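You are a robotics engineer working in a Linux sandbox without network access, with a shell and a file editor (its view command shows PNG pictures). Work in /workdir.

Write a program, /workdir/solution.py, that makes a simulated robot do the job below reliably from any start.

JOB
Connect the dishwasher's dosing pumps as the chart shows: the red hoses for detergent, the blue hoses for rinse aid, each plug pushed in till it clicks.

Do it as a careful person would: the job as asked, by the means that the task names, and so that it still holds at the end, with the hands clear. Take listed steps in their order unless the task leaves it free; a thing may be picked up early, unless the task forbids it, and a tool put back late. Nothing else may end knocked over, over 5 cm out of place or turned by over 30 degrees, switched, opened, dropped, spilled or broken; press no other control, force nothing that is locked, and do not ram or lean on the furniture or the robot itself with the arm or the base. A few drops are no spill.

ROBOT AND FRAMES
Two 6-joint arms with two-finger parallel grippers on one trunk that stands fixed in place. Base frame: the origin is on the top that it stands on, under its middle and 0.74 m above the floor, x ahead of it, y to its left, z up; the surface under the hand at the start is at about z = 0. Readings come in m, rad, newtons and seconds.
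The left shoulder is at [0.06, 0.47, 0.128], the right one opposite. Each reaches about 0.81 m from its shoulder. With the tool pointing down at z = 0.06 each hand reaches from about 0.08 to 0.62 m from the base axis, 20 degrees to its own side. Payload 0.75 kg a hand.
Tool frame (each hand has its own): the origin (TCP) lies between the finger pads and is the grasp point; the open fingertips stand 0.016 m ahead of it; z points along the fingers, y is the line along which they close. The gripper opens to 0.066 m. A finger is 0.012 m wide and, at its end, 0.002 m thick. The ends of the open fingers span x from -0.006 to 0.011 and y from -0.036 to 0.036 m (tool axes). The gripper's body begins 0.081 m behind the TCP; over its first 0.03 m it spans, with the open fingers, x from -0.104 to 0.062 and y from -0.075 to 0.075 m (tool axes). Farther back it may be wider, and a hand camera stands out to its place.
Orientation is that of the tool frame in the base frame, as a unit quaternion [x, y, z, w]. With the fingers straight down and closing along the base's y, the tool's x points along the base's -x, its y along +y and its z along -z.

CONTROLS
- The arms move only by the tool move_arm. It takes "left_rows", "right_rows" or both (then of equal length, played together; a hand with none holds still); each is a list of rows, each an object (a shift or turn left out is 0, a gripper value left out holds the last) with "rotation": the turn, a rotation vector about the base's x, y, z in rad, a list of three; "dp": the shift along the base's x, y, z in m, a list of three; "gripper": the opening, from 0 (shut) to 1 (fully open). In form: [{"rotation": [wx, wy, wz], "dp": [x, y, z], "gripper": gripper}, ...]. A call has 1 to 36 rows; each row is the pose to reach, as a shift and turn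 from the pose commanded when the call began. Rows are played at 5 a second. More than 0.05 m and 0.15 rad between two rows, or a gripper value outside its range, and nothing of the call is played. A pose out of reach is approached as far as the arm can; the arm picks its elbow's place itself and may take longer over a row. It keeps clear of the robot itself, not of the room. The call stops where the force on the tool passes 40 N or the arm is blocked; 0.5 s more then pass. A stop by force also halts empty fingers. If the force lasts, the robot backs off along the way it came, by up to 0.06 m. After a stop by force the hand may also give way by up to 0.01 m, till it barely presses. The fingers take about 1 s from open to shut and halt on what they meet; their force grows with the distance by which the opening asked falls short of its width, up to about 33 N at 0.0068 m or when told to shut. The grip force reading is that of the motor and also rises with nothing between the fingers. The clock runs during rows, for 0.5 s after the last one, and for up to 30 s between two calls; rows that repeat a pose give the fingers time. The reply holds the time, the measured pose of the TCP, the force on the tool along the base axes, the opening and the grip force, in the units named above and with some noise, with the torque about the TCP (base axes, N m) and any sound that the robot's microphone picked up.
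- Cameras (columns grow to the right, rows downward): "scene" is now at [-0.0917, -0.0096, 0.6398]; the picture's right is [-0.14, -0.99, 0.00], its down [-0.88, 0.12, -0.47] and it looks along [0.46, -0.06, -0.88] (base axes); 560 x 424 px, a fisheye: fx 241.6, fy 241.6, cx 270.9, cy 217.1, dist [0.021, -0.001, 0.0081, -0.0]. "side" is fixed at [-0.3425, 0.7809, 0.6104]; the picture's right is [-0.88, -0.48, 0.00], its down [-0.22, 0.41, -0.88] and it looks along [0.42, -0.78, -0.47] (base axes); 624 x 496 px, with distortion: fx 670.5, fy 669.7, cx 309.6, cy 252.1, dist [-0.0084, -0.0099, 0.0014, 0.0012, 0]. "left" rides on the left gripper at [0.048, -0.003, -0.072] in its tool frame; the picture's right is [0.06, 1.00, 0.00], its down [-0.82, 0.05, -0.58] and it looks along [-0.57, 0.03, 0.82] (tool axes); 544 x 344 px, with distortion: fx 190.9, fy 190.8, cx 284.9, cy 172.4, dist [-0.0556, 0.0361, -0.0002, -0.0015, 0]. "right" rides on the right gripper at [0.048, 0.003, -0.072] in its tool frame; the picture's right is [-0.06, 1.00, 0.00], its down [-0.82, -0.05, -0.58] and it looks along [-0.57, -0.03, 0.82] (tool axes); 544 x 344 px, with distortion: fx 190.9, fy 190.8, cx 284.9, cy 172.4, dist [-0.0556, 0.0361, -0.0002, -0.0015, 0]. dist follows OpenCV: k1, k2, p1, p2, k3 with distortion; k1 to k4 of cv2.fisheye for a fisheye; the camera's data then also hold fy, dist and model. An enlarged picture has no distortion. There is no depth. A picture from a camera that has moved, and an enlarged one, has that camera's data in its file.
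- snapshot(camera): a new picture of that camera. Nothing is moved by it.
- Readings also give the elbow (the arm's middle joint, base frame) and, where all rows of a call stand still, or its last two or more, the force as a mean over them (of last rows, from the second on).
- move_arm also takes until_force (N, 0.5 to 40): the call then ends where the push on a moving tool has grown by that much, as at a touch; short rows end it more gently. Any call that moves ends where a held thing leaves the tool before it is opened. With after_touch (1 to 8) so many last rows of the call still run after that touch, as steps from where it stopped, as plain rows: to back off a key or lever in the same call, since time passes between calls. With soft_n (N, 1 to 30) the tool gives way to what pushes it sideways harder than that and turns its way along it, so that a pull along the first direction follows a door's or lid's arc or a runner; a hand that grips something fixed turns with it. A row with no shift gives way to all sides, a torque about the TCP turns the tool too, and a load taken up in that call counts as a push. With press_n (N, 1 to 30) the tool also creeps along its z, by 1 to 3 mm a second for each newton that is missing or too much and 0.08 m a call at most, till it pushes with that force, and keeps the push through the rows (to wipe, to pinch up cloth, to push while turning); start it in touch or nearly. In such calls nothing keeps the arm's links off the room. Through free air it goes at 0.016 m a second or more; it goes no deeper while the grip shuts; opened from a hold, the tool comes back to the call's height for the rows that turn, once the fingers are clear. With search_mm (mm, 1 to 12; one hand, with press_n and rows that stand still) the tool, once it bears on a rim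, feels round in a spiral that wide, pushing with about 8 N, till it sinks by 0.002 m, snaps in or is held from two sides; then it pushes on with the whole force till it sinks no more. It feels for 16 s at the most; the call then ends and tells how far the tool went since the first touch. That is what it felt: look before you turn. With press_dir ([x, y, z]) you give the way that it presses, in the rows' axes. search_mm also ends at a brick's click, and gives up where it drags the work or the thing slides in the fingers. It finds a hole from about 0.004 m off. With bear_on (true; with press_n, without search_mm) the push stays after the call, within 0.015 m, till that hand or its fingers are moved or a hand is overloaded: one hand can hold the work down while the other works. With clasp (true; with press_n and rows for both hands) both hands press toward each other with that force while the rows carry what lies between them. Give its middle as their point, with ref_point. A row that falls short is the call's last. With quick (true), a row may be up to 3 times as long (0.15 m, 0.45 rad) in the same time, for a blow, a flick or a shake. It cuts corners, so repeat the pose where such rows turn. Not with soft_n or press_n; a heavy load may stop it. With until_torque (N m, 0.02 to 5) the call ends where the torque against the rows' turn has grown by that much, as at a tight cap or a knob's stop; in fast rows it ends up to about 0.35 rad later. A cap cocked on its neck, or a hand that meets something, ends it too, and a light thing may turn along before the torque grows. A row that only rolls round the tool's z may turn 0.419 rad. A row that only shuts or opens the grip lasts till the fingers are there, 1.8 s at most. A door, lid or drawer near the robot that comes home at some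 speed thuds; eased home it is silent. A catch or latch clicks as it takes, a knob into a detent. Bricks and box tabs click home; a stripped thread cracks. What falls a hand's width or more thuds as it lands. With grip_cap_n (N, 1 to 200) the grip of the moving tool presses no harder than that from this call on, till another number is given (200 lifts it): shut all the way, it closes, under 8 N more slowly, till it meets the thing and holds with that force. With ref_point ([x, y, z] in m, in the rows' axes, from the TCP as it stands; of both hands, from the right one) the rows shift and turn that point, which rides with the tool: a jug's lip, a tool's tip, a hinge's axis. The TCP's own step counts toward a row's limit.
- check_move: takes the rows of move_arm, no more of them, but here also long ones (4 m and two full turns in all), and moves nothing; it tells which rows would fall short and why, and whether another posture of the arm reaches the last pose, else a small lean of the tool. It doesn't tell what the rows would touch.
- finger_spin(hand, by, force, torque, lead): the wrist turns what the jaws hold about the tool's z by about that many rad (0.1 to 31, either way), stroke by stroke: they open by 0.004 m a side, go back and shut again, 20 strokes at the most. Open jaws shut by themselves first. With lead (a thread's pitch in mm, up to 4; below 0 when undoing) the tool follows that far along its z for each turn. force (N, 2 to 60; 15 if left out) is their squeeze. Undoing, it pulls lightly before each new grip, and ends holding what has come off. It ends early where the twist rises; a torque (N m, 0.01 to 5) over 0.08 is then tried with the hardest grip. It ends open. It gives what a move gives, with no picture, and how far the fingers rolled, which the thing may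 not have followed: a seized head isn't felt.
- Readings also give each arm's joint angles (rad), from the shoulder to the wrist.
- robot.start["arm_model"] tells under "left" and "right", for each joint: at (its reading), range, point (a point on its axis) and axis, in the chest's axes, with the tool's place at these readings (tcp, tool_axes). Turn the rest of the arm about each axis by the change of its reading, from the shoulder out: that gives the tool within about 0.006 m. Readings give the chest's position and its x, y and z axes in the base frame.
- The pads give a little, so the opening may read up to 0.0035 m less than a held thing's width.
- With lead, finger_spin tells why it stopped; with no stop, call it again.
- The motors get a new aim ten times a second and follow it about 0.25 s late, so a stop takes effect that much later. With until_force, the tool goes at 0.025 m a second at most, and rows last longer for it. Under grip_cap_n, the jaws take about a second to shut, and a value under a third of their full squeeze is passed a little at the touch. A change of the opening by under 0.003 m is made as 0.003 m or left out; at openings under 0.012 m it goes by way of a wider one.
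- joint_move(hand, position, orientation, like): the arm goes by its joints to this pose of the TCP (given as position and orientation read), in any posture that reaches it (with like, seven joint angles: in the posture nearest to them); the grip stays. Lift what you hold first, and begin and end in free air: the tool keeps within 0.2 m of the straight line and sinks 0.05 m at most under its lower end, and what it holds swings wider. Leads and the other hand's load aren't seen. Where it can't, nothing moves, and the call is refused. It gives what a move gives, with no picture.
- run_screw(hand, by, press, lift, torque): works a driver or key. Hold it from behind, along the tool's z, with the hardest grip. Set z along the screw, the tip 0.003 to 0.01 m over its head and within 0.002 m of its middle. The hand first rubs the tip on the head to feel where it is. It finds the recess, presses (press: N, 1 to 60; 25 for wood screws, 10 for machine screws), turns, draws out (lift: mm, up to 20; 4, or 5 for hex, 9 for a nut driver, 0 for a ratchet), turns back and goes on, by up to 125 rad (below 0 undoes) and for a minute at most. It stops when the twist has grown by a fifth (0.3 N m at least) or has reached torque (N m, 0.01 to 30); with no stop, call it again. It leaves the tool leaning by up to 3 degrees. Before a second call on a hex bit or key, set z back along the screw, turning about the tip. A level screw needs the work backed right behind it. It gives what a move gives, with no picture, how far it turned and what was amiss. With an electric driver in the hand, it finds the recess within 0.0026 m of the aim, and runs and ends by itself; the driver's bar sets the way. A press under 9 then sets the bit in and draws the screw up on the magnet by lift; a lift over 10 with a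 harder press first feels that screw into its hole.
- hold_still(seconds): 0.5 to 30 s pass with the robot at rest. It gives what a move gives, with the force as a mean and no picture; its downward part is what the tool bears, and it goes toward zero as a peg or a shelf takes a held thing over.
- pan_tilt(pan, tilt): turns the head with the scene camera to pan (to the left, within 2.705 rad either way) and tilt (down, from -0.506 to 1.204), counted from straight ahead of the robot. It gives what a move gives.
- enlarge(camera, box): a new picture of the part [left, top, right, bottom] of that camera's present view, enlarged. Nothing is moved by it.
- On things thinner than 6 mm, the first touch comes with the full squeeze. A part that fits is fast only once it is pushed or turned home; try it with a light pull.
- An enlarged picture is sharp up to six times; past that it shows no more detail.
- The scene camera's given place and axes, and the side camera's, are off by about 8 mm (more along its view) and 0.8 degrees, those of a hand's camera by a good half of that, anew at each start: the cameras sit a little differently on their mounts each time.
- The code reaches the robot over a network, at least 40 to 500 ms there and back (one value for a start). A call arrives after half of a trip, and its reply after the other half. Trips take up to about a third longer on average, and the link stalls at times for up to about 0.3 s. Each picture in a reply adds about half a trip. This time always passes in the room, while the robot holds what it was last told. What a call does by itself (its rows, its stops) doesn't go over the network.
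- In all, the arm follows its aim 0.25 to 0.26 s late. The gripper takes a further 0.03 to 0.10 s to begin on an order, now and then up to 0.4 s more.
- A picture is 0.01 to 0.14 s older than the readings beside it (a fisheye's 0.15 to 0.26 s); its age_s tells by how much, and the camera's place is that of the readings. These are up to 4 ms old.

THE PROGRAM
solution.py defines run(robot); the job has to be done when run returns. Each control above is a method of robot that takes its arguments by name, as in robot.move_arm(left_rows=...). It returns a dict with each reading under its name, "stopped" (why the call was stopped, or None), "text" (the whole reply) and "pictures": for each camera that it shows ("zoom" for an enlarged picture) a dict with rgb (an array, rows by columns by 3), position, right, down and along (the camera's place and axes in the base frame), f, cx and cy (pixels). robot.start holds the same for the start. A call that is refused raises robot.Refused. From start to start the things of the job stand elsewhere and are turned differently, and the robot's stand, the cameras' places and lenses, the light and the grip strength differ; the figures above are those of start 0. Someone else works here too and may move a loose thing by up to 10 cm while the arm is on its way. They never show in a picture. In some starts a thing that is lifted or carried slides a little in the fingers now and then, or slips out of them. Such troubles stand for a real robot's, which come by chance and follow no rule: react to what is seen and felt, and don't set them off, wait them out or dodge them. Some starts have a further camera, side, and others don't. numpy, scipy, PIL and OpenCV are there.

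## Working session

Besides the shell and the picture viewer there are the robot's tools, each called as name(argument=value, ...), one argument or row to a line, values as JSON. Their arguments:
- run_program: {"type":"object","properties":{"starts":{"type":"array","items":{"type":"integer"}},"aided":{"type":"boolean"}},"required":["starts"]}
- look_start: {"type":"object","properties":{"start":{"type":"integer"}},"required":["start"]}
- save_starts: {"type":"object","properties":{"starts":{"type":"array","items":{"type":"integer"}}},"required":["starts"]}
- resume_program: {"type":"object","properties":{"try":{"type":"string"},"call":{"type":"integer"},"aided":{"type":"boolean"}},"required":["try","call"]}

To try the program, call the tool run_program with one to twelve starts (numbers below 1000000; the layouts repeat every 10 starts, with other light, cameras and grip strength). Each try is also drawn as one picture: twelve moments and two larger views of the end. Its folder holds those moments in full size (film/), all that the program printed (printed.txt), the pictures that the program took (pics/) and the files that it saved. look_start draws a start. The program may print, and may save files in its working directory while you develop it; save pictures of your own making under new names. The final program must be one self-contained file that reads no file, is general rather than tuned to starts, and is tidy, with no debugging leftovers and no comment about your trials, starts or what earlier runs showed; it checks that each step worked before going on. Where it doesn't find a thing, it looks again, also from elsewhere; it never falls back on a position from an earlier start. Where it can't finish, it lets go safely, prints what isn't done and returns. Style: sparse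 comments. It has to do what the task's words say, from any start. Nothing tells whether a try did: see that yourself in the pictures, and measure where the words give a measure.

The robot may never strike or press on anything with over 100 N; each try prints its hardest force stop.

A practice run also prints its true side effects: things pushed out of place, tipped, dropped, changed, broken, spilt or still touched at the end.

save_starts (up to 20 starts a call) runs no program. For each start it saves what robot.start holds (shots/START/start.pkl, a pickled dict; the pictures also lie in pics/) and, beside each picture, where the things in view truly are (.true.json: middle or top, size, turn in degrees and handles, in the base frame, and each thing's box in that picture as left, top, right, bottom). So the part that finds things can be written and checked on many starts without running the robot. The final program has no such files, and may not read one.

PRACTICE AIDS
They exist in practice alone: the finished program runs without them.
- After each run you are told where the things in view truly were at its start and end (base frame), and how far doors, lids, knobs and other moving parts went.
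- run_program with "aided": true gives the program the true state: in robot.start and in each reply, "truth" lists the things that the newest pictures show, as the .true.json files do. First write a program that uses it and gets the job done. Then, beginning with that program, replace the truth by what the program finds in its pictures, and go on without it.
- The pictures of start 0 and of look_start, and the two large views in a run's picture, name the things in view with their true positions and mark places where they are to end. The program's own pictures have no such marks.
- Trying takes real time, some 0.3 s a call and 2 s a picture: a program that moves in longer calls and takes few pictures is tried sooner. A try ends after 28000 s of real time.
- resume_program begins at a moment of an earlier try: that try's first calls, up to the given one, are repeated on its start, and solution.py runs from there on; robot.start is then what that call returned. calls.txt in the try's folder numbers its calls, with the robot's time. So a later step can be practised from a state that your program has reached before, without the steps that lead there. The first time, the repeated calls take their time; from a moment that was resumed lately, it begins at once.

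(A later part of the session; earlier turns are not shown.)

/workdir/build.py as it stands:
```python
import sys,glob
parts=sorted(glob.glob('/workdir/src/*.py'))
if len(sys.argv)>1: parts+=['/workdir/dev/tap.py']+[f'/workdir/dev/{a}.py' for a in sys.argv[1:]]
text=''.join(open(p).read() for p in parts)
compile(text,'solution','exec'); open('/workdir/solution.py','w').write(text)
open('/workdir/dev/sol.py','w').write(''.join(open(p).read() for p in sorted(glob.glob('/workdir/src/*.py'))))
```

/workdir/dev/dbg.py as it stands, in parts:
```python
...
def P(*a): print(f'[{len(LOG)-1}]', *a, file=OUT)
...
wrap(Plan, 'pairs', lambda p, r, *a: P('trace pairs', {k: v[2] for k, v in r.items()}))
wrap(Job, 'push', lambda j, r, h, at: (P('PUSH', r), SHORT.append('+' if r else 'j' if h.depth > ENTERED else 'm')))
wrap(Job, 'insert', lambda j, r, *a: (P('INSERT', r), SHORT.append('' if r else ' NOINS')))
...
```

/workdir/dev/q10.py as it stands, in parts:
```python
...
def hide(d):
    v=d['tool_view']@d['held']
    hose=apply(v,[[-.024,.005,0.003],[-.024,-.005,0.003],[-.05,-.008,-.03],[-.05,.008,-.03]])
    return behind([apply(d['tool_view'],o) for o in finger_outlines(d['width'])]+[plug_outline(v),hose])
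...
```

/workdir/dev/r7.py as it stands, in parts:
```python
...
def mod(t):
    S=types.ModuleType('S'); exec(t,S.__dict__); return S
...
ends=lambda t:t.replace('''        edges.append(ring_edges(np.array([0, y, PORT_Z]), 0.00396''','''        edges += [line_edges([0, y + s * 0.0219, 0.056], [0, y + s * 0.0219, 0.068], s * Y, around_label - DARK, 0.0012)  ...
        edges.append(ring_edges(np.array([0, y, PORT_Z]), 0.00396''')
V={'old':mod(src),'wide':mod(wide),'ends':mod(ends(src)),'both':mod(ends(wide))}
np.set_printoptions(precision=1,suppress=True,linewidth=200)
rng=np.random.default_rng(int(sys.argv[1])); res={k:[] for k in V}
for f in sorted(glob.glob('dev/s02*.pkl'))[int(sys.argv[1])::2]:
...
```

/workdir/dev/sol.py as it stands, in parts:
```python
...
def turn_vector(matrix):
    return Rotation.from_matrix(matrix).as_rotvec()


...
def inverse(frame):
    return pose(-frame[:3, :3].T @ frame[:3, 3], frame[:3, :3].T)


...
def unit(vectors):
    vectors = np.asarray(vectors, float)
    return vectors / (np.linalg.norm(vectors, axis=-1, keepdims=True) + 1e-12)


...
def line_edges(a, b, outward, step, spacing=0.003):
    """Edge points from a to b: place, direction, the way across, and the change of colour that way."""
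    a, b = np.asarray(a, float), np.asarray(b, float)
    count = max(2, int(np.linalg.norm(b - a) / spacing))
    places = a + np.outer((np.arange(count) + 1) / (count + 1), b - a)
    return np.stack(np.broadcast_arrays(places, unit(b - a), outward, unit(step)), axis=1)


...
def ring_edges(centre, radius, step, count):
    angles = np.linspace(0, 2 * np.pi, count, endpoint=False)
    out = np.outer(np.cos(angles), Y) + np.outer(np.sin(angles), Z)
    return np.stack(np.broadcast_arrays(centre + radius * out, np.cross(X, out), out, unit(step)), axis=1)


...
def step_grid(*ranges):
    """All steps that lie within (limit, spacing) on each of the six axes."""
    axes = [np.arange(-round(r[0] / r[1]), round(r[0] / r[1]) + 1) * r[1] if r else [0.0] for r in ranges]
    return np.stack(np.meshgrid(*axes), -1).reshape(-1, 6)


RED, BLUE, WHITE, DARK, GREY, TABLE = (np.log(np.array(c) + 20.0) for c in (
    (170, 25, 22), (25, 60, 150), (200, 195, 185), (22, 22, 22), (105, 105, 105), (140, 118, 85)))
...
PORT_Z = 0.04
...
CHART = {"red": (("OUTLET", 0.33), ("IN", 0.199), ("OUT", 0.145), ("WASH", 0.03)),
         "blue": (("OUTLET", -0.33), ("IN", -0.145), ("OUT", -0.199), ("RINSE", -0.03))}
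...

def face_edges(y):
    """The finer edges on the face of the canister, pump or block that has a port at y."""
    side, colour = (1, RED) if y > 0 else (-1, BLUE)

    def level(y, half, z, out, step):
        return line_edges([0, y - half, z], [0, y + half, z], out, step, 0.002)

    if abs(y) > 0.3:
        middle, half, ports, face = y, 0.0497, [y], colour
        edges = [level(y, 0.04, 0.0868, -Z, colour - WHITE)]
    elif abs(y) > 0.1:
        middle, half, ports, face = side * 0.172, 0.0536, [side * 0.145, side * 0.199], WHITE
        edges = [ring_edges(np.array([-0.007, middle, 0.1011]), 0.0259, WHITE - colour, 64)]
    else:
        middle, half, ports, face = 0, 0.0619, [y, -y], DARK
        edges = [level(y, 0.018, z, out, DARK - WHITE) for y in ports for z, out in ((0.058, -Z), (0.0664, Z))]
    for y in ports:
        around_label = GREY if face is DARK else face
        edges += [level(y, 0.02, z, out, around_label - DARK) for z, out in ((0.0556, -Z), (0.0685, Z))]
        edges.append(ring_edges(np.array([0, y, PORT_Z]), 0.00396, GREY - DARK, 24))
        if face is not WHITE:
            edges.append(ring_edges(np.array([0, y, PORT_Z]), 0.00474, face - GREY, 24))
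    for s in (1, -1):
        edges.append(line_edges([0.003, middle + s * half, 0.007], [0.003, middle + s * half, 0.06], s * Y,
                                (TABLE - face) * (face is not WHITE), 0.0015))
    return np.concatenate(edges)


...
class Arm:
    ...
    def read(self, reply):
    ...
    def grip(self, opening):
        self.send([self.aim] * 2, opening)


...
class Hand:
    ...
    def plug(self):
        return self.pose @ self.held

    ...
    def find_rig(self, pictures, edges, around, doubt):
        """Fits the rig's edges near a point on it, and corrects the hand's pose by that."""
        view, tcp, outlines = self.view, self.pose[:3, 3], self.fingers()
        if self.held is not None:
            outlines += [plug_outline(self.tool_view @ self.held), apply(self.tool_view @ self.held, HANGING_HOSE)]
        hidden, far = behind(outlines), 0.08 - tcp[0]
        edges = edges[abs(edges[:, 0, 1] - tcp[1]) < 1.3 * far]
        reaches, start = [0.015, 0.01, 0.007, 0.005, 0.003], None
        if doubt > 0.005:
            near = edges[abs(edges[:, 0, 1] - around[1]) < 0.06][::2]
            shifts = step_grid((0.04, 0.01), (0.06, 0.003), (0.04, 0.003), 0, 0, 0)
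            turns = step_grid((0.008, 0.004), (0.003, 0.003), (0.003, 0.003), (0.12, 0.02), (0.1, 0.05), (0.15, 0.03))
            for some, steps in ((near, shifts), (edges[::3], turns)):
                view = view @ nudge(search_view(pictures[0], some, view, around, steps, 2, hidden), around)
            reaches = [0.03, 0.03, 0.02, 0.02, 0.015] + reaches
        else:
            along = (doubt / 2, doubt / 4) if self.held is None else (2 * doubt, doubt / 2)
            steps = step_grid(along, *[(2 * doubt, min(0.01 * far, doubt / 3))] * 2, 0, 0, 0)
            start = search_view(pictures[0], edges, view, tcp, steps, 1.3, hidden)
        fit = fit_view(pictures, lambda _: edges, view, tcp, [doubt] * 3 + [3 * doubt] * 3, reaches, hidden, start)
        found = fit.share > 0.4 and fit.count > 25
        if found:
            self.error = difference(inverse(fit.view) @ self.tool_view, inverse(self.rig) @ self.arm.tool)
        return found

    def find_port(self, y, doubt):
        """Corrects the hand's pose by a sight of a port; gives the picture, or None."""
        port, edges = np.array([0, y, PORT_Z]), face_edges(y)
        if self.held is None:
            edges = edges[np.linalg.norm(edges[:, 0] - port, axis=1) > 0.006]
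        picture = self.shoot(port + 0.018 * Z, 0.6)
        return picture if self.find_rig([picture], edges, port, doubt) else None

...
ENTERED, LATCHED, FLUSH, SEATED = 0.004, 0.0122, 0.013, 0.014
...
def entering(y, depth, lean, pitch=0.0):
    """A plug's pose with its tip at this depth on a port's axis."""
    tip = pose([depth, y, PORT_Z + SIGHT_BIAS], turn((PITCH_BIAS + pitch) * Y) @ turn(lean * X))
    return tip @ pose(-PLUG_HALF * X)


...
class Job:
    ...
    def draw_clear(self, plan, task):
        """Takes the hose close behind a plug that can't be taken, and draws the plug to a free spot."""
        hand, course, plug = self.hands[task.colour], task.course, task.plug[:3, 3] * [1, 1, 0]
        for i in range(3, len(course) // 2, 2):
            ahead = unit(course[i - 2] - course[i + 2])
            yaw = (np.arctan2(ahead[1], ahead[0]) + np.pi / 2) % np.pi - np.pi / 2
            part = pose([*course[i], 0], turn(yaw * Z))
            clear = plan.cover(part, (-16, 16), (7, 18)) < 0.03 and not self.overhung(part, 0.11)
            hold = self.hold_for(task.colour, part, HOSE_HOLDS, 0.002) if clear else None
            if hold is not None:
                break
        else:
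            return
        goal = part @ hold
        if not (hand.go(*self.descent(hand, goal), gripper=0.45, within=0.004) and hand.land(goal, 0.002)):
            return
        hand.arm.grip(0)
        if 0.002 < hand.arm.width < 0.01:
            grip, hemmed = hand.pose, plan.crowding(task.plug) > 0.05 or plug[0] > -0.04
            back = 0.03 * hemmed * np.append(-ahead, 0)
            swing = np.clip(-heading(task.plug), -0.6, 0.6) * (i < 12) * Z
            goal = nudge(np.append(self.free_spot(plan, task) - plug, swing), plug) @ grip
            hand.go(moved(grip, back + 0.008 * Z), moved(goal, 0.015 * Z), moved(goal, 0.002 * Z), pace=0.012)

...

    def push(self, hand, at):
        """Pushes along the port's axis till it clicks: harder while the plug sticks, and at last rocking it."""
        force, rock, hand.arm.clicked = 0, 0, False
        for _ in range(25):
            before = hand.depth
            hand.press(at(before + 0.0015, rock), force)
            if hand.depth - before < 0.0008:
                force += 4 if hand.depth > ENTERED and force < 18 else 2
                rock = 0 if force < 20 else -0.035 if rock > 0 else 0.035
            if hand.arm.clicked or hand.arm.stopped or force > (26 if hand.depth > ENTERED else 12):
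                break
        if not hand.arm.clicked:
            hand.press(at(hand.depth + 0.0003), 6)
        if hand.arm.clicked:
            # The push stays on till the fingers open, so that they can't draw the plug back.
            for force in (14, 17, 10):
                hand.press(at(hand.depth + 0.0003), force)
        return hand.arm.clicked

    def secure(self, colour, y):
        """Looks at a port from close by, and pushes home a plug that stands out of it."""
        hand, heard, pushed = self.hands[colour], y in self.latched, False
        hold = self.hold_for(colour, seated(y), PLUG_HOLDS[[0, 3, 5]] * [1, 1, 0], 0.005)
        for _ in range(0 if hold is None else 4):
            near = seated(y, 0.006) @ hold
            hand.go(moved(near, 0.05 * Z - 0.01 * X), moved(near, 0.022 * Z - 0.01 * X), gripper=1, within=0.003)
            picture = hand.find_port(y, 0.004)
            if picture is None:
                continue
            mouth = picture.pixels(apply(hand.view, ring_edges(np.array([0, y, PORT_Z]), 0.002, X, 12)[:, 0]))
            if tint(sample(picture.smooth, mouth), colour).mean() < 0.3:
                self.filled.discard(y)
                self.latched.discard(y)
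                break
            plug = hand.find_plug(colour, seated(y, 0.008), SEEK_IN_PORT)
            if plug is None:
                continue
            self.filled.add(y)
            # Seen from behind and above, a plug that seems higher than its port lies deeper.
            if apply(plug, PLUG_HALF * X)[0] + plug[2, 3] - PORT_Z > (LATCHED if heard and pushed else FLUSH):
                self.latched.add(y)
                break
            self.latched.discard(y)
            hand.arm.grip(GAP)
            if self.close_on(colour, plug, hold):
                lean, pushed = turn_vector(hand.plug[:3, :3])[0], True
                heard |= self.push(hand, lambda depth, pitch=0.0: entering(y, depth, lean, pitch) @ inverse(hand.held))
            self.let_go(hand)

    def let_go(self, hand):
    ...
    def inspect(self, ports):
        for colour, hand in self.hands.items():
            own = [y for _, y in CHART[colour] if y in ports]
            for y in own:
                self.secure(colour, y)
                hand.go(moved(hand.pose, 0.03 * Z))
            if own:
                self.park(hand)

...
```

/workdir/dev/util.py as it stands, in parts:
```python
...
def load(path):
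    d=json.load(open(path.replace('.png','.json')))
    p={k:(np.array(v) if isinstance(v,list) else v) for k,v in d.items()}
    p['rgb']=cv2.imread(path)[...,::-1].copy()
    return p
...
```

```bash
cd /workdir; python3 - <<'E'
import re
def sub(f,a,b):
    s=open(f).read(); assert s.count(a)==1,(f,a,s.count(a)); open(f,'w').write(s.replace(a,b))
sub('src/b_models.py','def face_edges(y):\n    """The finer edges on the face of the canister, pump or block that has a port at y."""',
 'def face_edges(y, plugged):\n    """The finer edges on the face that has a port at y; the labels\' ends stand in for ports that plugs hide."""')
sub('src/b_models.py','''        edges.append(ring_edges(np.array([0, y, PORT_Z]), 0.00396, GREY - DARK, 24))
''','''        if plugged:
            edges += [line_edges([0, y + end, 0.056], [0, y + end, 0.068], unit(end * Y), around_label - DARK, 0.0012)
                      for end in (0.0219, -0.0219)]
            continue
        edges.append(ring_edges(np.array([0, y, PORT_Z]), 0.00396, GREY - DARK, 24))
''')
sub('src/d_hand.py','''        port, edges = np.array([0, y, PORT_Z]), face_edges(y)
        if self.held is None:
            edges = edges[np.linalg.norm(edges[:, 0] - port, axis=1) > 0.006]
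''','''        port, edges = np.array([0, y, PORT_Z]), face_edges(y, plugged=self.held is None)
''')
sub('src/d_hand.py','''            along = (doubt / 2, doubt / 4) if self.held is None else (2 * doubt, doubt / 2)
            steps = step_grid(along, *[''','''            steps = step_grid((2 * doubt, doubt / 2), *[''')
sub('src/f_job.py','def push(self, hand, at):','def push(self, hand, at, most=26):')
sub('src/f_job.py','force > (26 if hand.depth > ENTERED else 12)','force > (most if hand.depth > ENTERED else 12)')
sub('src/f_job.py','''                lean, pushed = turn_vector(hand.plug[:3, :3])[0], True
                heard |= self.push(hand, lambda depth, pitch=0.0: entering(y, depth, lean, pitch) @ inverse(hand.held))
''','''                lean, pushed = turn_vector(hand.plug[:3, :3])[0], True
                heard |= self.push(hand, lambda depth, pitch=0.0: entering(y, depth, lean, pitch) @ inverse(hand.held),
                                   most=8 if heard and hand.depth > FLUSH else 26)
''')
sub('src/f_job.py','''        hand.arm.grip(0)
        held = inverse''','''        hand.arm.grip(0)
        if hand.arm.stopped:
            return False
        held = inverse''')
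sub('src/f_job.py','own = [y for _, y in CHART[colour] if y in ports]','own = sorted((y for _, y in CHART[colour] if y in ports), key=abs, reverse=True)')
s=open('dev/dbg.py').read().replace("lambda j, r, h, at: (P('PUSH'","lambda j, r, h, at, **k: (P('PUSH'"); open('dev/dbg.py','w').write(s)
s=open('dev/r7.py').read()
s=re.sub(r"V=\{.*\}\n","V={'both':mod(ends(wide)),'new':mod(open('dev/sol.py').read())}\n",s); open('dev/r7.py','w').write(s)
E
python3 build.py; export OMP_NUM_THREADS=1 OPENBLAS_NUM_THREADS=1;  python3 dev/r7.py 0 & python3 dev/r7.py 1; wait; python3 - <<'E'
import pickle,numpy as np
np.set_printoptions(precision=2,suppress=True,linewidth=200)
A=[pickle.load(open(f'dev/r7_{i}.pkl','rb')) for i in (0,1)]
for k in A[0]:
    r=np.array(A[0][k]+A[1][k]); print(k,len(r),'fail',np.isnan(r[:,1]).sum(),'med',np.nanmedian(r[:,1:],0),'sd',np.nanstd(r[:,1:],0),'<13',(r[:,1]<13).sum(),'>15',(r[:,1]>15).sum())
    print('   ',[(y,round(float(np.nanmedian(r[r[:,0]==y,1])),1),round(float(np.nanstd(r[r[:,0]==y,1])),1)) for y in sorted(set(r[:,0].tolist()))])
E
cat src/e_scene.py; ls dev/*.pkl | head -50 | tr '\n' ' '
```

```text
both 120 fail 0 med [13.83  0.    0.14] sd [0.39 0.17 0.34] <13 4 >15 0
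    [(-0.33, 13.6, 0.4), (-0.199, 13.8, 0.2), (-0.145, 13.9, 0.4), (-0.03, 13.6, 0.3), (0.03, 13.8, 0.4), (0.145, 14.0, 0.3), (0.199, 14.0, 0.2), (0.33, 13.4, 0.5)]
new 120 fail 0 med [13.83  0.01  0.14] sd [0.39 0.17 0.34] <13 4 >15 0
    [(-0.33, 13.6, 0.4), (-0.199, 13.8, 0.2), (-0.145, 13.9, 0.4), (-0.03, 13.6, 0.3), (0.03, 13.8, 0.4), (0.145, 14.0, 0.3), (0.199, 14.0, 0.2), (0.33, 13.4, 0.5)]


def find_rig_from_head(whole, closer):
    """The rig's pose in the head camera's frame."""
    view, origin = inverse(whole.camera) @ pose([0.28, 0, 0]), np.zeros(3)
    steps = step_grid((0.11, 0.005), (0.09, 0.005), 0, 0, 0, (0.15, 0.03))
    view = view @ nudge(search_view(whole, RIG_EDGES_FROM_ABOVE[::4], view, origin, steps, 1.5), origin)
    return fit_view(closer, lambda _: RIG_EDGES_FROM_ABOVE, view, origin, [0.02] * 6,
                    [0.02, 0.02, 0.01, 0.01, 0.005, 0.005, 0.003])


def tint(rgb, colour):
    """How surely each pixel has the hoses' colour, from 0 to 1."""
    red, green, blue = np.moveaxis(np.log(rgb + 8), -1, 0)
    lead = red - np.maximum(green, blue) - 0.4 if colour == "red" else blue - red - 0.35
    return np.float32(np.clip(lead / 0.35, 0, 1))


class Plan:
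    """The top in front of the rig as seen from above, a cell to each millimetre."""

    CORNER, SHAPE = np.array([-0.47, -0.5]), (500, 1000)

    def __init__(self, pictures, view):
        self.view = view
        cells = np.dstack([*np.indices(self.SHAPE), np.full(self.SHAPE, 1000 * PLUG_Z)])
        places = apply(view, cells / 1000 + [*self.CORNER, 0])
        self.rgb = np.zeros(self.SHAPE + (3,), np.float32)
        for picture in pictures:
            pixels = picture.pixels(places)
            self.rgb = np.where(picture.inside(pixels)[..., None], sample(picture.smooth, pixels), self.rgb)
        self.tints = {colour: tint(self.rgb, colour) for colour in COLOURS}

    def at(self, image, places):
        return sample(image, 1000 * (np.asarray(places)[..., :2] - self.CORNER)[..., ::-1])

    def cover(self, frame, along, across):
        """The share that hoses cover of two strips beside a frame's x axis, given in millimetres."""
        across = np.arange(*across)
        places = np.stack(np.meshgrid(np.arange(*along), np.r_[-across, across], 0), -1) / 1000
        return self.at(sum(self.tints.values()), apply(frame, places)).mean()

    def crowding(self, frame):
        """How much lies where the fingers would come down."""
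        return self.cover(frame, (-16, 6), (11, 18))

    def clearance(self, without):
        """Each cell's distance from the nearest hose, leaving out what lies along a course."""
        free = np.uint8(sum(self.tints.values()) < 0.5)
        cv2.polylines(free, [np.int32(1000 * (without - self.CORNER)[:, ::-1])], False, 1, 22)
        return cv2.distanceTransform(free, cv2.DIST_L2, 3) / 1000

    def in_line(self, places, height=PLUG_Z):
        """The points at this height that the camera sees in line with these."""
        eye = inverse(self.view)[:3, 3]
        return eye + (places - eye) * (eye[2] - height) / (eye[2] - places[..., 2:])

    def shows_plug(self, y):
        """Whether something of a hose's colour stands out of a port."""
        places = np.linspace([-0.038, y, PORT_Z], [-0.026, y, PORT_Z], 7)
        return self.at(sum(self.tints.values()), self.in_line(places)).mean() > 0.2

    def in_rig(self, x, y):
        """Whether these cells lie where a canister or a connected plug would show."""
        ports = self.in_line(np.array([[0, y, PORT_Z] for y in PORTS]))[:, 1]
        return (x > 0) & ((abs(y) > 0.278) | (abs(y[:, None] - ports) < 0.014).any(1))

    def with_gleams(self, colour):
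        """The tint, with the bright spots beside it filled in."""
        blue = np.uint8(self.rgb[..., 2])
        near = cv2.dilate(self.tints[colour], np.ones((13, 13), np.uint8))
        return np.maximum(self.tints[colour], near * (blue > 1.15 * cv2.medianBlur(blue, 41) + 10))

    def plugs(self, colour, most):
        """Lying plugs as (likeness, pose), the likeliest first."""
        ahead, aside = (np.arange(size) / 1000 + first for size, first in zip(self.SHAPE, self.CORNER))
        free = ~self.in_rig(ahead[:, None] + 0.002, aside)
        plain, filled = self.tints[colour] * free, self.with_gleams(colour) * free
        across, along = np.meshgrid(np.arange(-36, 37), np.arange(-36, 37))
        yaws, scores = np.radians(np.arange(0, 360, 6)), []

        def weigh(image, *parts):
            return cv2.filter2D(image, -1, np.float32(sum(weight * part / part.sum() for weight, part in parts)))

        for yaw in yaws:
            x, y = along * np.cos(yaw) + across * np.sin(yaw), abs(across * np.cos(yaw) - along * np.sin(yaw))
            half = np.interp(x, [-34, -25, -24, -16], [2.5, 2.5, 4, 7])
            inside = weigh(filled, (0.6, (x > -22) & (x < 9) & (y < half) & (y > 3.5)),
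                           (0.15, (abs(x + 7) < 16) & (y <= 3.5)), (0.25, (x > -34) & (x < -23) & (y < half)))
            outside = weigh(plain, (0.35, (x > 13) & (x < 21) & (y < 7)),
                            (0.5, (x > -30) & (x < 13) & (y > half + 2.5) & (y < half + 6)))
            tips = ahead[:, None] + PLUG_HALF * np.cos(yaw) - 0.004, aside + PLUG_HALF * np.sin(yaw)
            scores.append((inside - outside) * ~self.in_rig(*tips))
        best, which, found = np.max(scores, 0), np.argmax(scores, 0), []
        while len(found) < most and best.max() > 0.45:
            cell = np.unravel_index(best.argmax(), best.shape)
            yaw = yaws[which[cell]]
            found.append((best[cell], pose([*(np.array(cell) / 1000 + self.CORNER), PLUG_Z], turn(yaw * Z))))
            ends = [np.round(cell + k * np.array([np.cos(yaw), np.sin(yaw)])).astype(int)[::-1] for k in (-26, 12)]
            cv2.line(best, *map(tuple, ends), 0, 19)
        return found

    def trace(self, colour, plug, others):
        """For each other plug, the cost and the course of the best hose from this plug to it."""
        image = cv2.GaussianBlur(self.with_gleams(colour), (0, 0), 1.5)
        rears = [self.in_line(apply(p, -PLUG_HALF * X))[:2] for p in [plug] + others]
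        courses, yaws, costs = np.array([rears[:1]]), np.array([heading(plug) + np.pi]), np.zeros(1)
        bends, best = np.linspace(-0.4, 0.4, 9), [(np.inf, None)] * len(others)
        for length in np.arange(0.005, 1.15 * HOSE_LENGTH, 0.005):
            yaws = (yaws[:, None] + bends).ravel()
            heads = np.repeat(courses[:, -1], len(bends), 0) + 0.005 * np.column_stack([np.cos(yaws), np.sin(yaws)])
            costs = (costs[:, None] + 4 * bends**2).ravel() + np.clip(1 - self.at(image, heads) / 0.85, 0, 1)
            order = np.argsort(costs)
            cells = np.round(np.column_stack([heads / 0.002, yaws % (2 * np.pi) / 0.2])[order]) @ [1e6, 1e3, 1]
            keep = order[np.sort(np.unique(cells, return_index=True)[1])[:2500]]
            courses = np.concatenate([courses[keep // len(bends)], heads[keep, None]], 1)
            yaws, costs = yaws[keep], costs[keep]
            for i, other in enumerate(others):
                total = (costs + ((courses[:, -1] - rears[i + 1])**2).sum(1) / 0.004**2
                         + 10 * (1 - np.cos(yaws - heading(other))) + ((length - HOSE_LENGTH) / 0.012)**2)
                if total.min() < best[i][0]:
                    best[i] = total.min(), courses[total.argmin()]
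        return best

    def pairs(self, colour, ends, count):
        """Up to count pairs of these (likeness, pose) that hoses join: the course from each end, and if it's sure."""
        plugs = [plug for _, plug in ends]
        traces = [self.trace(colour, plug, plugs) for plug in plugs]
        costs = {(i, j): min(traces[i][j][0], traces[j][i][0], 70) + 150 * (2 - ends[i][0] - ends[j][0])
                 for i, j in combinations(range(len(ends)), 2)}
        totals = {way: sum(min(costs[pair], 100) for pair in way)
                  for way in combinations(costs, min(count, len(ends) // 2)) if len(set(sum(way, ()))) == 2 * len(way)}
        best = min(totals, key=totals.get)
        rivals = [way for way in totals if totals[way] < totals[best] + 12]
        return {(i, j): (traces[i][j][1], traces[j][i][1], all((i, j) in way for way in rivals))
                for i, j in best if costs[i, j] < 100}
dev/d020_0.pkl dev/d020_5.pkl dev/d020_6.pkl dev/d020_9.pkl dev/d023_0.pkl dev/d023_5.pkl dev/d023_6.pkl dev/d023_9.pkl dev/d024_1.pkl dev/d024_2.pkl dev/d024_3.pkl dev/d024_4.pkl dev/d024_5.pkl dev/d024_7.pkl dev/d024_8.pkl dev/d024_9.pkl dev/p023_0.pkl dev/p023_5.pkl dev/p023_6.pkl dev/p023_9.pkl dev/p024_1.pkl dev/p024_2.pkl dev/p024_3.pkl dev/p024_4.pkl dev/p024_5.pkl dev/p024_7.pkl dev/p024_8.pkl dev/p024_9.pkl dev/q10.pkl dev/q3.pkl dev/r7_0.pkl dev/r7_1.pkl dev/rigfit.pkl dev/s027_50.pkl dev/s027_51.pkl dev/s027_57.pkl dev/s027_59.pkl dev/s027_62.pkl dev/s027_63.pkl dev/s027_66.pkl dev/s027_68.pkl dev/s028_60.pkl dev/s028_64.pkl dev/s028_66.pkl dev/s028_67.pkl dev/s028_69.pkl dev/s028_76.pkl dev/s028_86.pkl 
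```

```bash
cd /workdir; python3 build.py; awk 'length>120' solution.py | wc -l; python3 -m pyflakes solution.py 2>&1 | head; cp solution.py dev/sol030.py
```

```text
0
python3.13: No module named pyflakes
```

run_program(
  starts=[100,101,102,103,104,105,106,107,108,109],
)

```text
start 100: the program ran to its end; ended at 518 s after 424 calls; force stops 0; side effects: none; picture: runs/030_start100/film.png
truly, at the start (base frame, m): red hose middle [0.1, 0.283, 0.004]; red hose plug middle [0.201, 0.345, 0.007], turned -76.0 degrees; red hose plug middle [0.218, 0.275, 0.007], turned -76.0 degrees; red hose middle [0.081, 0.16, 0.004]; red hose plug middle [0.199, 0.17, 0.007], turned -103.0 degrees; red hose plug middle [0.183, 0.1, 0.007], turned -103.0 degrees; blue hose middle [0.122, -0.278, 0.004]; blue hose plug middle [0.24, -0.293, 0.007], turned -115.0 degrees; blue hose plug middle [0.209, -0.359, 0.007], turned -115.0 degrees; blue hose middle [0.134, 0.043, 0.004]; blue hose plug middle [0.25, 0.071, 0.007], turned -94.0 degrees; blue hose plug middle [0.244, -0.001, 0.007], turned -94.0 degrees
truly, at the end (base frame, m): red hose middle [0.18, 0.284, 0.022]; red hose plug middle [0.29, 0.35, 0.04], turned -90.0 degrees; red hose plug middle [0.29, 0.219, 0.04], turned -90.0 degrees; red hose middle [0.179, 0.108, 0.024]; red hose plug middle [0.29, 0.165, 0.04], turned -90.0 degrees; red hose plug middle [0.29, 0.05, 0.04], turned -90.0 degrees; blue hose middle [0.185, -0.218, 0.021]; blue hose plug middle [0.29, -0.125, 0.04], turned -88.0 degrees; blue hose plug middle [0.29, -0.31, 0.04], turned -91.0 degrees; blue hose middle [0.182, -0.096, 0.026]; blue hose plug middle [0.29, -0.011, 0.04], turned -88.0 degrees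; blue hose plug middle [0.29, -0.179, 0.04], turned -91.0 degrees
All eight plugs are clicked in as the chart shows.

start 101: the program ran to its end; ended at 542 s after 431 calls; force stops 0; side effects: none; picture: runs/030_start101/film.png
truly, at the start (base frame, m): red hose middle [0.086, 0.285, 0.004]; red hose plug middle [0.184, 0.352, 0.007], turned -73.0 degrees; red hose plug middle [0.205, 0.283, 0.007], turned -73.0 degrees; red hose middle [0.084, 0.116, 0.004]; red hose plug middle [0.197, 0.154, 0.007], turned -89.0 degrees; red hose plug middle [0.198, 0.082, 0.007], turned -89.0 degrees; blue hose middle [0.129, -0.284, 0.004]; blue hose plug middle [0.242, -0.247, 0.007], turned -90.0 degrees; blue hose plug middle [0.243, -0.319, 0.007], turned -90.0 degrees; blue hose middle [0.09, -0.118, 0.004]; blue hose plug middle [0.171, -0.031, 0.007], turned -60.0 degrees; blue hose plug middle [0.207, -0.094, 0.007], turned -60.0 degrees
truly, at the end (base frame, m): red hose middle [0.18, 0.285, 0.022]; red hose plug middle [0.29, 0.35, 0.04], turned -90.0 degrees; red hose plug middle [0.29, 0.219, 0.04], turned -90.0 degrees; red hose middle [0.179, 0.109, 0.022]; red hose plug middle [0.29, 0.165, 0.04], turned -90.0 degrees; red hose plug middle [0.29, 0.051, 0.04], turned -92.0 degrees; blue hose middle [0.184, -0.217, 0.026]; blue hose plug middle [0.29, -0.125, 0.04], turned -90.0 degrees; blue hose plug middle [0.29, -0.31, 0.04], turned -90.0 degrees; blue hose middle [0.183, -0.095, 0.021]; blue hose plug middle [0.29, -0.01, 0.04], turned -90.0 degrees; blue hose plug middle [0.29, -0.179, 0.04], turned -90.0 degrees
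All eight plugs are clicked in as the chart shows.

start 102: the program ran to its end; ended at 627 s after 481 calls; force stops 1, the hardest at 50 N; side effects: none; picture: runs/030_start102/film.png
truly, at the start (base frame, m): red hose middle [-0.013, 0.224, 0.004]; red hose plug middle [0.091, 0.282, 0.007], turned -79.0 degrees; red hose plug middle [0.106, 0.211, 0.007], turned -79.0 degrees; red hose middle [0.041, 0.108, 0.004]; red hose plug middle [0.16, 0.104, 0.007], turned -110.0 degrees; red hose plug middle [0.135, 0.036, 0.007], turned -110.0 degrees; blue hose middle [0.056, -0.276, 0.004]; blue hose plug middle [0.159, -0.218, 0.007], turned -78.0 degrees; blue hose plug middle [0.174, -0.288, 0.007], turned -78.0 degrees; blue hose middle [0.112, -0.107, 0.004]; blue hose plug middle [0.216, -0.049, 0.007], turned -79.0 degrees; blue hose plug middle [0.23, -0.119, 0.007], turned -79.0 degrees
truly, at the end (base frame, m): red hose middle [0.18, 0.284, 0.022]; red hose plug middle [0.29, 0.35, 0.04], turned -90.0 degrees; red hose plug middle [0.29, 0.219, 0.04], turned -90.0 degrees; red hose middle [0.179, 0.109, 0.022]; red hose plug middle [0.29, 0.165, 0.04], turned -90.0 degrees; red hose plug middle [0.29, 0.05, 0.04], turned -91.0 degrees; blue hose middle [0.184, -0.217, 0.025]; blue hose plug middle [0.29, -0.125, 0.04], turned -90.0 degrees; blue hose plug middle [0.29, -0.31, 0.04], turned -90.0 degrees; blue hose middle [0.183, -0.094, 0.021]; blue hose plug middle [0.29, -0.01, 0.04], turned -90.0 degrees; blue hose plug middle [0.29, -0.179, 0.04], turned -91.0 degrees
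All eight plugs are clicked in as the chart shows.

start 103: the program ran to its end; ended at 633 s after 429 calls; force stops 0; side effects: none; picture: runs/030_start103/film.png
truly, at the start (base frame, m): red hose middle [0.049, 0.284, 0.004]; red hose plug middle [0.168, 0.278, 0.007], turned -110.0 degrees; red hose plug middle [0.143, 0.21, 0.007], turned -110.0 degrees; red hose middle [0.097, 0.172, 0.004]; red hose plug middle [0.215, 0.162, 0.007], turned -113.0 degrees; red hose plug middle [0.187, 0.095, 0.007], turned -113.0 degrees; blue hose middle [0.046, -0.292, 0.004]; blue hose plug middle [0.159, -0.255, 0.007], turned -90.0 degrees; blue hose plug middle [0.159, -0.327, 0.007], turned -90.0 degrees; blue hose middle [0.135, -0.101, 0.004]; blue hose plug middle [0.252, -0.126, 0.007], turned -120.0 degrees; blue hose plug middle [0.216, -0.188, 0.007], turned -120.0 degrees
truly, at the end (base frame, m): red hose middle [0.18, 0.284, 0.022]; red hose plug middle [0.29, 0.35, 0.04], turned -89.0 degrees; red hose plug middle [0.29, 0.219, 0.04], turned -90.0 degrees; red hose middle [0.179, 0.107, 0.022]; red hose plug middle [0.29, 0.165, 0.04], turned -89.0 degrees; red hose plug middle [0.29, 0.05, 0.04], turned -90.0 degrees; blue hose middle [0.184, -0.217, 0.026]; blue hose plug middle [0.29, -0.125, 0.04], turned -90.0 degrees; blue hose plug middle [0.29, -0.31, 0.04], turned -90.0 degrees; blue hose middle [0.184, -0.095, 0.021]; blue hose plug middle [0.29, -0.01, 0.04], turned -90.0 degrees; blue hose plug middle [0.29, -0.179, 0.04], turned -90.0 degrees
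All eight plugs are clicked in as the chart shows.

start 104: the program ran to its end; ended at 597 s after 413 calls; force stops 0; side effects: none; picture: runs/030_start104/film.png
truly, at the start (base frame, m): red hose middle [0.005, 0.281, 0.004]; red hose plug middle [0.124, 0.274, 0.007], turned -111.0 degrees; red hose plug middle [0.098, 0.207, 0.007], turned -111.0 degrees; red hose middle [0.1, 0.099, 0.004]; red hose plug middle [0.214, 0.067, 0.007], turned -123.0 degrees; red hose plug middle [0.175, 0.007, 0.007], turned -123.0 degrees; blue hose middle [0.059, -0.285, 0.004]; blue hose plug middle [0.173, -0.253, 0.007], turned -92.0 degrees; blue hose plug middle [0.171, -0.324, 0.007], turned -92.0 degrees; blue hose middle [0.136, -0.059, 0.004]; blue hose plug middle [0.254, -0.045, 0.007], turned -101.0 degrees; blue hose plug middle [0.24, -0.116, 0.007], turned -101.0 degrees
truly, at the end (base frame, m): red hose middle [0.18, 0.285, 0.022]; red hose plug middle [0.29, 0.35, 0.04], turned -90.0 degrees; red hose plug middle [0.29, 0.219, 0.04], turned -90.0 degrees; red hose middle [0.179, 0.108, 0.022]; red hose plug middle [0.29, 0.165, 0.04], turned -90.0 degrees; red hose plug middle [0.29, 0.05, 0.04], turned -91.0 degrees; blue hose middle [0.184, -0.217, 0.026]; blue hose plug middle [0.29, -0.125, 0.04], turned -89.0 degrees; blue hose plug middle [0.29, -0.31, 0.04], turned -91.0 degrees; blue hose middle [0.183, -0.094, 0.021]; blue hose plug middle [0.29, -0.01, 0.04], turned -90.0 degrees; blue hose plug middle [0.29, -0.179, 0.04], turned -90.0 degrees
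All eight plugs are clicked in as the chart shows.

start 105: the program ran to its end; ended at 1461 s after 836 calls; force stops 2, the hardest at 48 N; side effects: none; picture: runs/030_start105/film.png
truly, at the start (base frame, m): red hose middle [0.128, 0.206, 0.004]; red hose plug middle [0.225, 0.274, 0.007], turned -73.0 degrees; red hose plug middle [0.247, 0.205, 0.007], turned -73.0 degrees; red hose middle [0.143, 0.081, 0.004]; red hose plug middle [0.259, 0.105, 0.007], turned -96.0 degrees; red hose plug middle [0.252, 0.033, 0.007], turned -96.0 degrees; blue hose middle [0.053, -0.204, 0.006]; blue hose plug middle [0.159, -0.24, 0.01], turned 84.0 degrees; blue hose plug middle [0.143, -0.26, 0.01], turned 42.0 degrees; blue hose middle [0.141, -0.073, 0.004]; blue hose plug middle [0.249, -0.016, 0.007], turned -77.0 degrees; blue hose plug middle [0.254, -0.083, 0.007], turned -76.0 degrees
truly, at the end (base frame, m): red hose middle [0.18, 0.285, 0.022]; red hose plug middle [0.29, 0.35, 0.04], turned -90.0 degrees; red hose plug middle [0.29, 0.219, 0.04], turned -91.0 degrees; red hose middle [0.179, 0.107, 0.022]; red hose plug middle [0.29, 0.165, 0.04], turned -90.0 degrees; red hose plug middle [0.29, 0.05, 0.04], turned -90.0 degrees; blue hose middle [0.184, -0.217, 0.029]; blue hose plug middle [0.29, -0.31, 0.04], turned 89.0 degrees; blue hose plug middle [0.29, -0.125, 0.04], turned 91.0 degrees; blue hose middle [0.182, -0.099, 0.031]; blue hose plug middle [0.29, -0.01, 0.04], turned -89.0 degrees; blue hose plug middle [0.29, -0.179, 0.04], turned -91.0 degrees
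All eight plugs are clicked in as the chart shows.

start 106: the program ran to its end; ended at 631 s after 407 calls; force stops 0; side effects: none; picture: runs/030_start106/film.png
truly, at the start (base frame, m): red hose middle [0.009, 0.241, 0.004]; red hose plug middle [0.081, 0.336, 0.007], turned -55.0 degrees; red hose plug middle [0.123, 0.277, 0.007], turned -54.0 degrees; red hose middle [0.044, 0.098, 0.004]; red hose plug middle [0.143, 0.164, 0.007], turned -74.0 degrees; red hose plug middle [0.163, 0.094, 0.007], turned -74.0 degrees; blue hose middle [0.04, -0.304, 0.004]; blue hose plug middle [0.156, -0.276, 0.007], turned -94.0 degrees; blue hose plug middle [0.151, -0.348, 0.007], turned -94.0 degrees; blue hose middle [0.062, -0.146, 0.004]; blue hose plug middle [0.134, -0.051, 0.007], turned -55.0 degrees; blue hose plug middle [0.175, -0.11, 0.007], turned -55.0 degrees
truly, at the end (base frame, m): red hose middle [0.13, 0.284, 0.022]; red hose plug middle [0.24, 0.35, 0.04], turned -90.0 degrees; red hose plug middle [0.24, 0.219, 0.04], turned -90.0 degrees; red hose middle [0.129, 0.108, 0.022]; red hose plug middle [0.24, 0.165, 0.04], turned -90.0 degrees; red hose plug middle [0.24, 0.05, 0.04], turned -90.0 degrees; blue hose middle [0.134, -0.217, 0.026]; blue hose plug middle [0.24, -0.125, 0.04], turned -89.0 degrees; blue hose plug middle [0.24, -0.31, 0.04], turned -91.0 degrees; blue hose middle [0.134, -0.095, 0.021]; blue hose plug middle [0.24, -0.01, 0.04], turned -90.0 degrees; blue hose plug middle [0.24, -0.179, 0.04], turned -90.0 degrees
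All eight plugs are clicked in as the chart shows.

start 107: the program ran to its end; ended at 523 s after 420 calls; force stops 0; side effects: none; picture: runs/030_start107/film.png
truly, at the start (base frame, m): red hose middle [0.124, 0.293, 0.004]; red hose plug middle [0.208, 0.377, 0.007], turned -62.0 degrees; red hose plug middle [0.241, 0.313, 0.007], turned -62.0 degrees; red hose middle [0.151, 0.112, 0.004]; red hose plug middle [0.269, 0.118, 0.007], turned -105.0 degrees; red hose plug middle [0.251, 0.049, 0.007], turned -105.0 degrees; blue hose middle [0.06, -0.273, 0.004]; blue hose plug middle [0.175, -0.241, 0.007], turned -92.0 degrees; blue hose plug middle [0.172, -0.313, 0.007], turned -92.0 degrees; blue hose middle [0.112, -0.095, 0.004]; blue hose plug middle [0.231, -0.102, 0.007], turned -111.0 degrees; blue hose plug middle [0.204, -0.169, 0.007], turned -111.0 degrees
truly, at the end (base frame, m): red hose middle [0.18, 0.285, 0.022]; red hose plug middle [0.29, 0.35, 0.04], turned -90.0 degrees; red hose plug middle [0.29, 0.219, 0.04], turned -90.0 degrees; red hose middle [0.179, 0.108, 0.022]; red hose plug middle [0.29, 0.165, 0.04], turned -90.0 degrees; red hose plug middle [0.29, 0.05, 0.04], turned -90.0 degrees; blue hose middle [0.184, -0.217, 0.025]; blue hose plug middle [0.29, -0.125, 0.04], turned -90.0 degrees; blue hose plug middle [0.29, -0.31, 0.04], turned -91.0 degrees; blue hose middle [0.184, -0.094, 0.021]; blue hose plug middle [0.29, -0.01, 0.04], turned -90.0 degrees; blue hose plug middle [0.29, -0.179, 0.04], turned -90.0 degrees
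All eight plugs are clicked in as the chart shows.

start 108: the program ran to its end; ended at 536 s after 424 calls; force stops 0; side effects: none; picture: runs/030_start108/film.png
truly, at the start (base frame, m): red hose middle [0.137, 0.248, 0.004]; red hose plug middle [0.221, 0.333, 0.007], turned -62.0 degrees; red hose plug middle [0.254, 0.27, 0.007], turned -62.0 degrees; red hose middle [0.153, 0.115, 0.004]; red hose plug middle [0.257, 0.172, 0.007], turned -79.0 degrees; red hose plug middle [0.271, 0.101, 0.007], turned -79.0 degrees; blue hose middle [0.098, -0.283, 0.004]; blue hose plug middle [0.216, -0.272, 0.007], turned -102.0 degrees; blue hose plug middle [0.201, -0.342, 0.007], turned -102.0 degrees; blue hose middle [0.075, -0.117, 0.004]; blue hose plug middle [0.183, -0.068, 0.007], turned -83.0 degrees; blue hose plug middle [0.191, -0.14, 0.007], turned -83.0 degrees
truly, at the end (base frame, m): red hose middle [0.18, 0.285, 0.022]; red hose plug middle [0.29, 0.35, 0.04], turned -90.0 degrees; red hose plug middle [0.29, 0.219, 0.04], turned -91.0 degrees; red hose middle [0.179, 0.108, 0.022]; red hose plug middle [0.29, 0.165, 0.04], turned -90.0 degrees; red hose plug middle [0.29, 0.05, 0.04], turned -91.0 degrees; blue hose middle [0.184, -0.217, 0.025]; blue hose plug middle [0.29, -0.125, 0.04], turned -90.0 degrees; blue hose plug middle [0.29, -0.31, 0.04], turned -91.0 degrees; blue hose middle [0.184, -0.094, 0.021]; blue hose plug middle [0.29, -0.01, 0.04], turned -90.0 degrees; blue hose plug middle [0.29, -0.179, 0.04], turned -90.0 degrees
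All eight plugs are clicked in as the chart shows.

start 109: the program ran to its end; ended at 579 s after 464 calls; force stops 0; side effects: none; picture: runs/030_start109/film.png
truly, at the start (base frame, m): red hose middle [-0.023, 0.197, 0.004]; red hose plug middle [0.067, 0.284, 0.007], turned -62.0 degrees; red hose plug middle [0.094, 0.202, 0.008], turned -66.0 degrees; red hose middle [0.117, 0.205, 0.004]; red hose plug middle [0.236, 0.208, 0.007], turned -106.0 degrees; red hose plug middle [0.216, 0.139, 0.007], turned -106.0 degrees; blue hose middle [0.075, -0.23, 0.004]; blue hose plug middle [0.187, -0.19, 0.007], turned -88.0 degrees; blue hose plug middle [0.189, -0.262, 0.007], turned -88.0 degrees; blue hose middle [0.135, -0.072, 0.004]; blue hose plug middle [0.236, -0.009, 0.007], turned -76.0 degrees; blue hose plug middle [0.254, -0.079, 0.007], turned -76.0 degrees
truly, at the end (base frame, m): red hose middle [0.18, 0.284, 0.022]; red hose plug middle [0.29, 0.35, 0.04], turned -90.0 degrees; red hose plug middle [0.29, 0.219, 0.04], turned -90.0 degrees; red hose middle [0.179, 0.108, 0.022]; red hose plug middle [0.29, 0.165, 0.04], turned -91.0 degrees; red hose plug middle [0.29, 0.05, 0.04], turned -90.0 degrees; blue hose middle [0.185, -0.217, 0.021]; blue hose plug middle [0.29, -0.125, 0.04], turned -89.0 degrees; blue hose plug middle [0.29, -0.31, 0.04], turned -91.0 degrees; blue hose middle [0.183, -0.095, 0.025]; blue hose plug middle [0.29, -0.01, 0.04], turned -90.0 degrees; blue hose plug middle [0.29, -0.179, 0.04], turned -90.0 degrees
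All eight plugs are clicked in as the chart shows.
```

View /workdir/runs/030_start105/film.png

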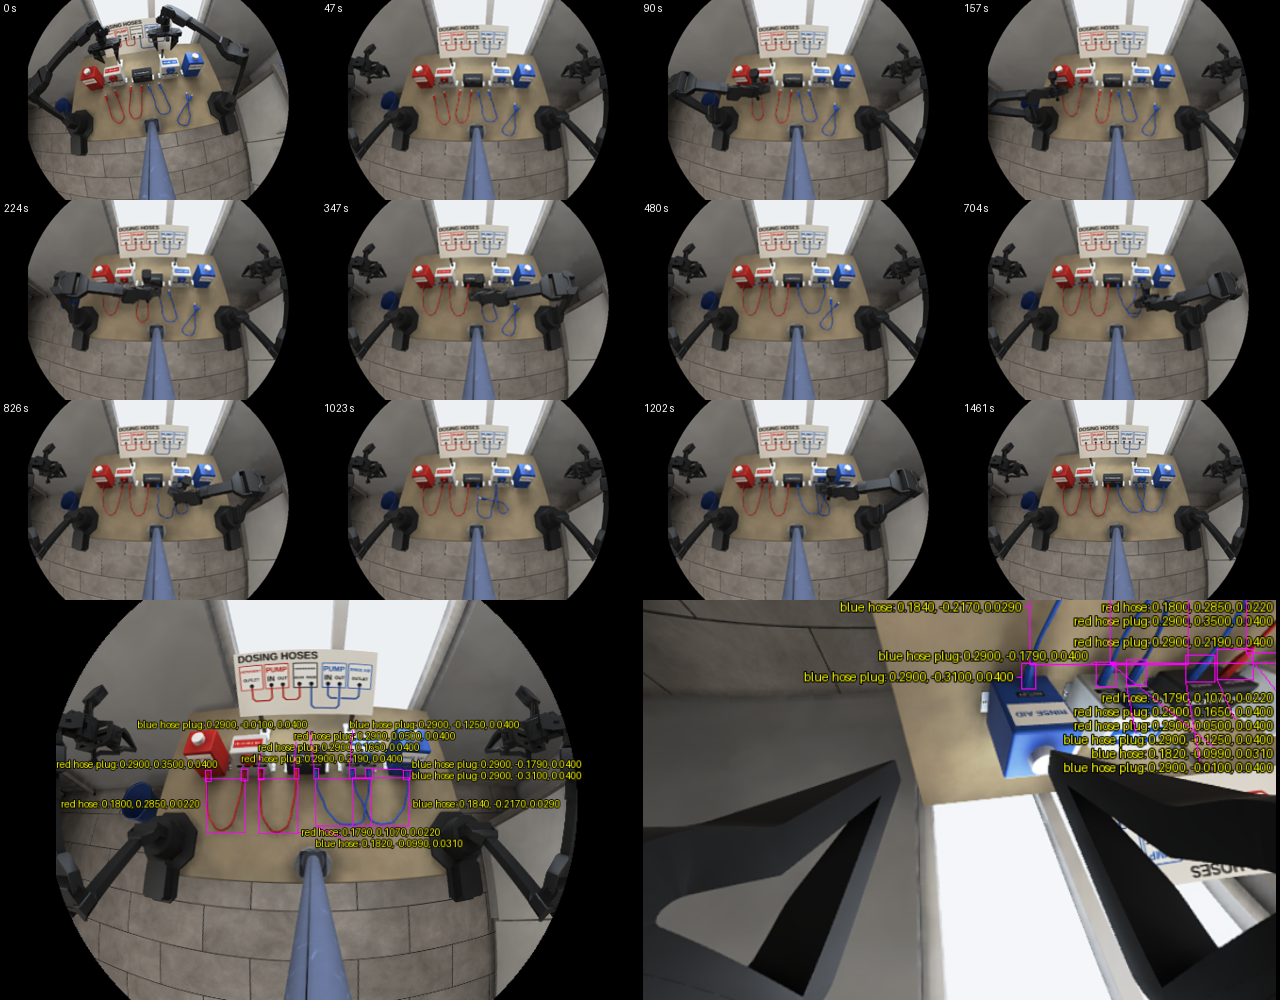

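```bash
cd /workdir; ls runs/030_start105; head -c 1200 runs/030_start105/calls.txt; echo; grep -ciE "thud|pop" runs/030_*/calls.txt; cat runs/030_start105/printed.txt
```

```text
calls.txt
film
film.png
pics
printed.txt
solution.py
1 3.6 s move_arm
2 7.6 s move_arm
3 9.0 s pan_tilt
4 9.4 s snapshot
5 9.9 s enlarge
6 10.4 s enlarge
7 15.9 s move_arm
8 16.2 s snapshot
9 16.8 s enlarge
10 19.7 s move_arm
11 20.0 s snapshot
12 20.5 s enlarge
13 24.0 s move_arm
14 24.3 s snapshot
15 24.8 s enlarge
16 29.2 s move_arm
17 33.5 s move_arm
18 33.8 s snapshot
19 34.3 s enlarge
20 37.3 s move_arm
21 37.6 s snapshot
22 38.1 s enlarge
23 41.4 s move_arm
24 41.7 s snapshot
25 42.2 s enlarge
26 46.6 s move_arm
27 47.0 s enlarge
28 47.5 s enlarge
29 60.5 s check_move
30 64.5 s move_arm
31 65.8 s move_arm
32 66.1 s enlarge
33 67.6 s move_arm
34 68.9 s move_arm
35 69.2 s enlarge
36 70.7 s move_arm
37 72.0 s move_arm
38 73.2 s move_arm
39 74.8 s move_arm
40 75.2 s enlarge
41 75.7 s check_move
42 78.6 s move_arm
43 78.9 s enlarge
44 79.5 s enlarge
45 81.0 s move_arm
46 81.3 s enlarge
47 81.9 s enlarge
48 83.4 s move_arm
49 84.6 s move_arm
50 85.9 s move_arm
51 87.3 s move_arm
52 88.8 s move_arm
53 90.2 s move_arm
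54 91.7 s move_arm
55 93.1 s move_arm
56 94.6 s move_arm
57 96.0 s move_arm
58 97.5 s move_arm
59 98.9 s move_arm
60 100.4 s move_arm
61 101.8 s move_arm
62 103.3 s move_arm
63 104.7 s move_arm
64 106.2 s move_arm
65 107
runs/030_start100/calls.txt:0
runs/030_start101/calls.txt:0
runs/030_start102/calls.txt:0
runs/030_start103/calls.txt:0
runs/030_start104/calls.txt:0
runs/030_start105/calls.txt:0
runs/030_start106/calls.txt:0
runs/030_start107/calls.txt:0
runs/030_start108/calls.txt:0
runs/030_start109/calls.txt:0
All eight plugs are clicked in as the chart shows.
```

```bash
cd /workdir; ls runs/030_start105/pics | head -20; python3 build.py dbg
```

```text
000_left.json
000_left.png
000_right.json
000_right.png
000_scene.json
000_scene.png
000_side.json
000_side.png
005_scene.json
005_scene.png
006_zoom.json
006_zoom.png
007_zoom.json
007_zoom.png
010_left.json
010_left.png
011_zoom.json
011_zoom.png
013_left.json
013_left.png
```

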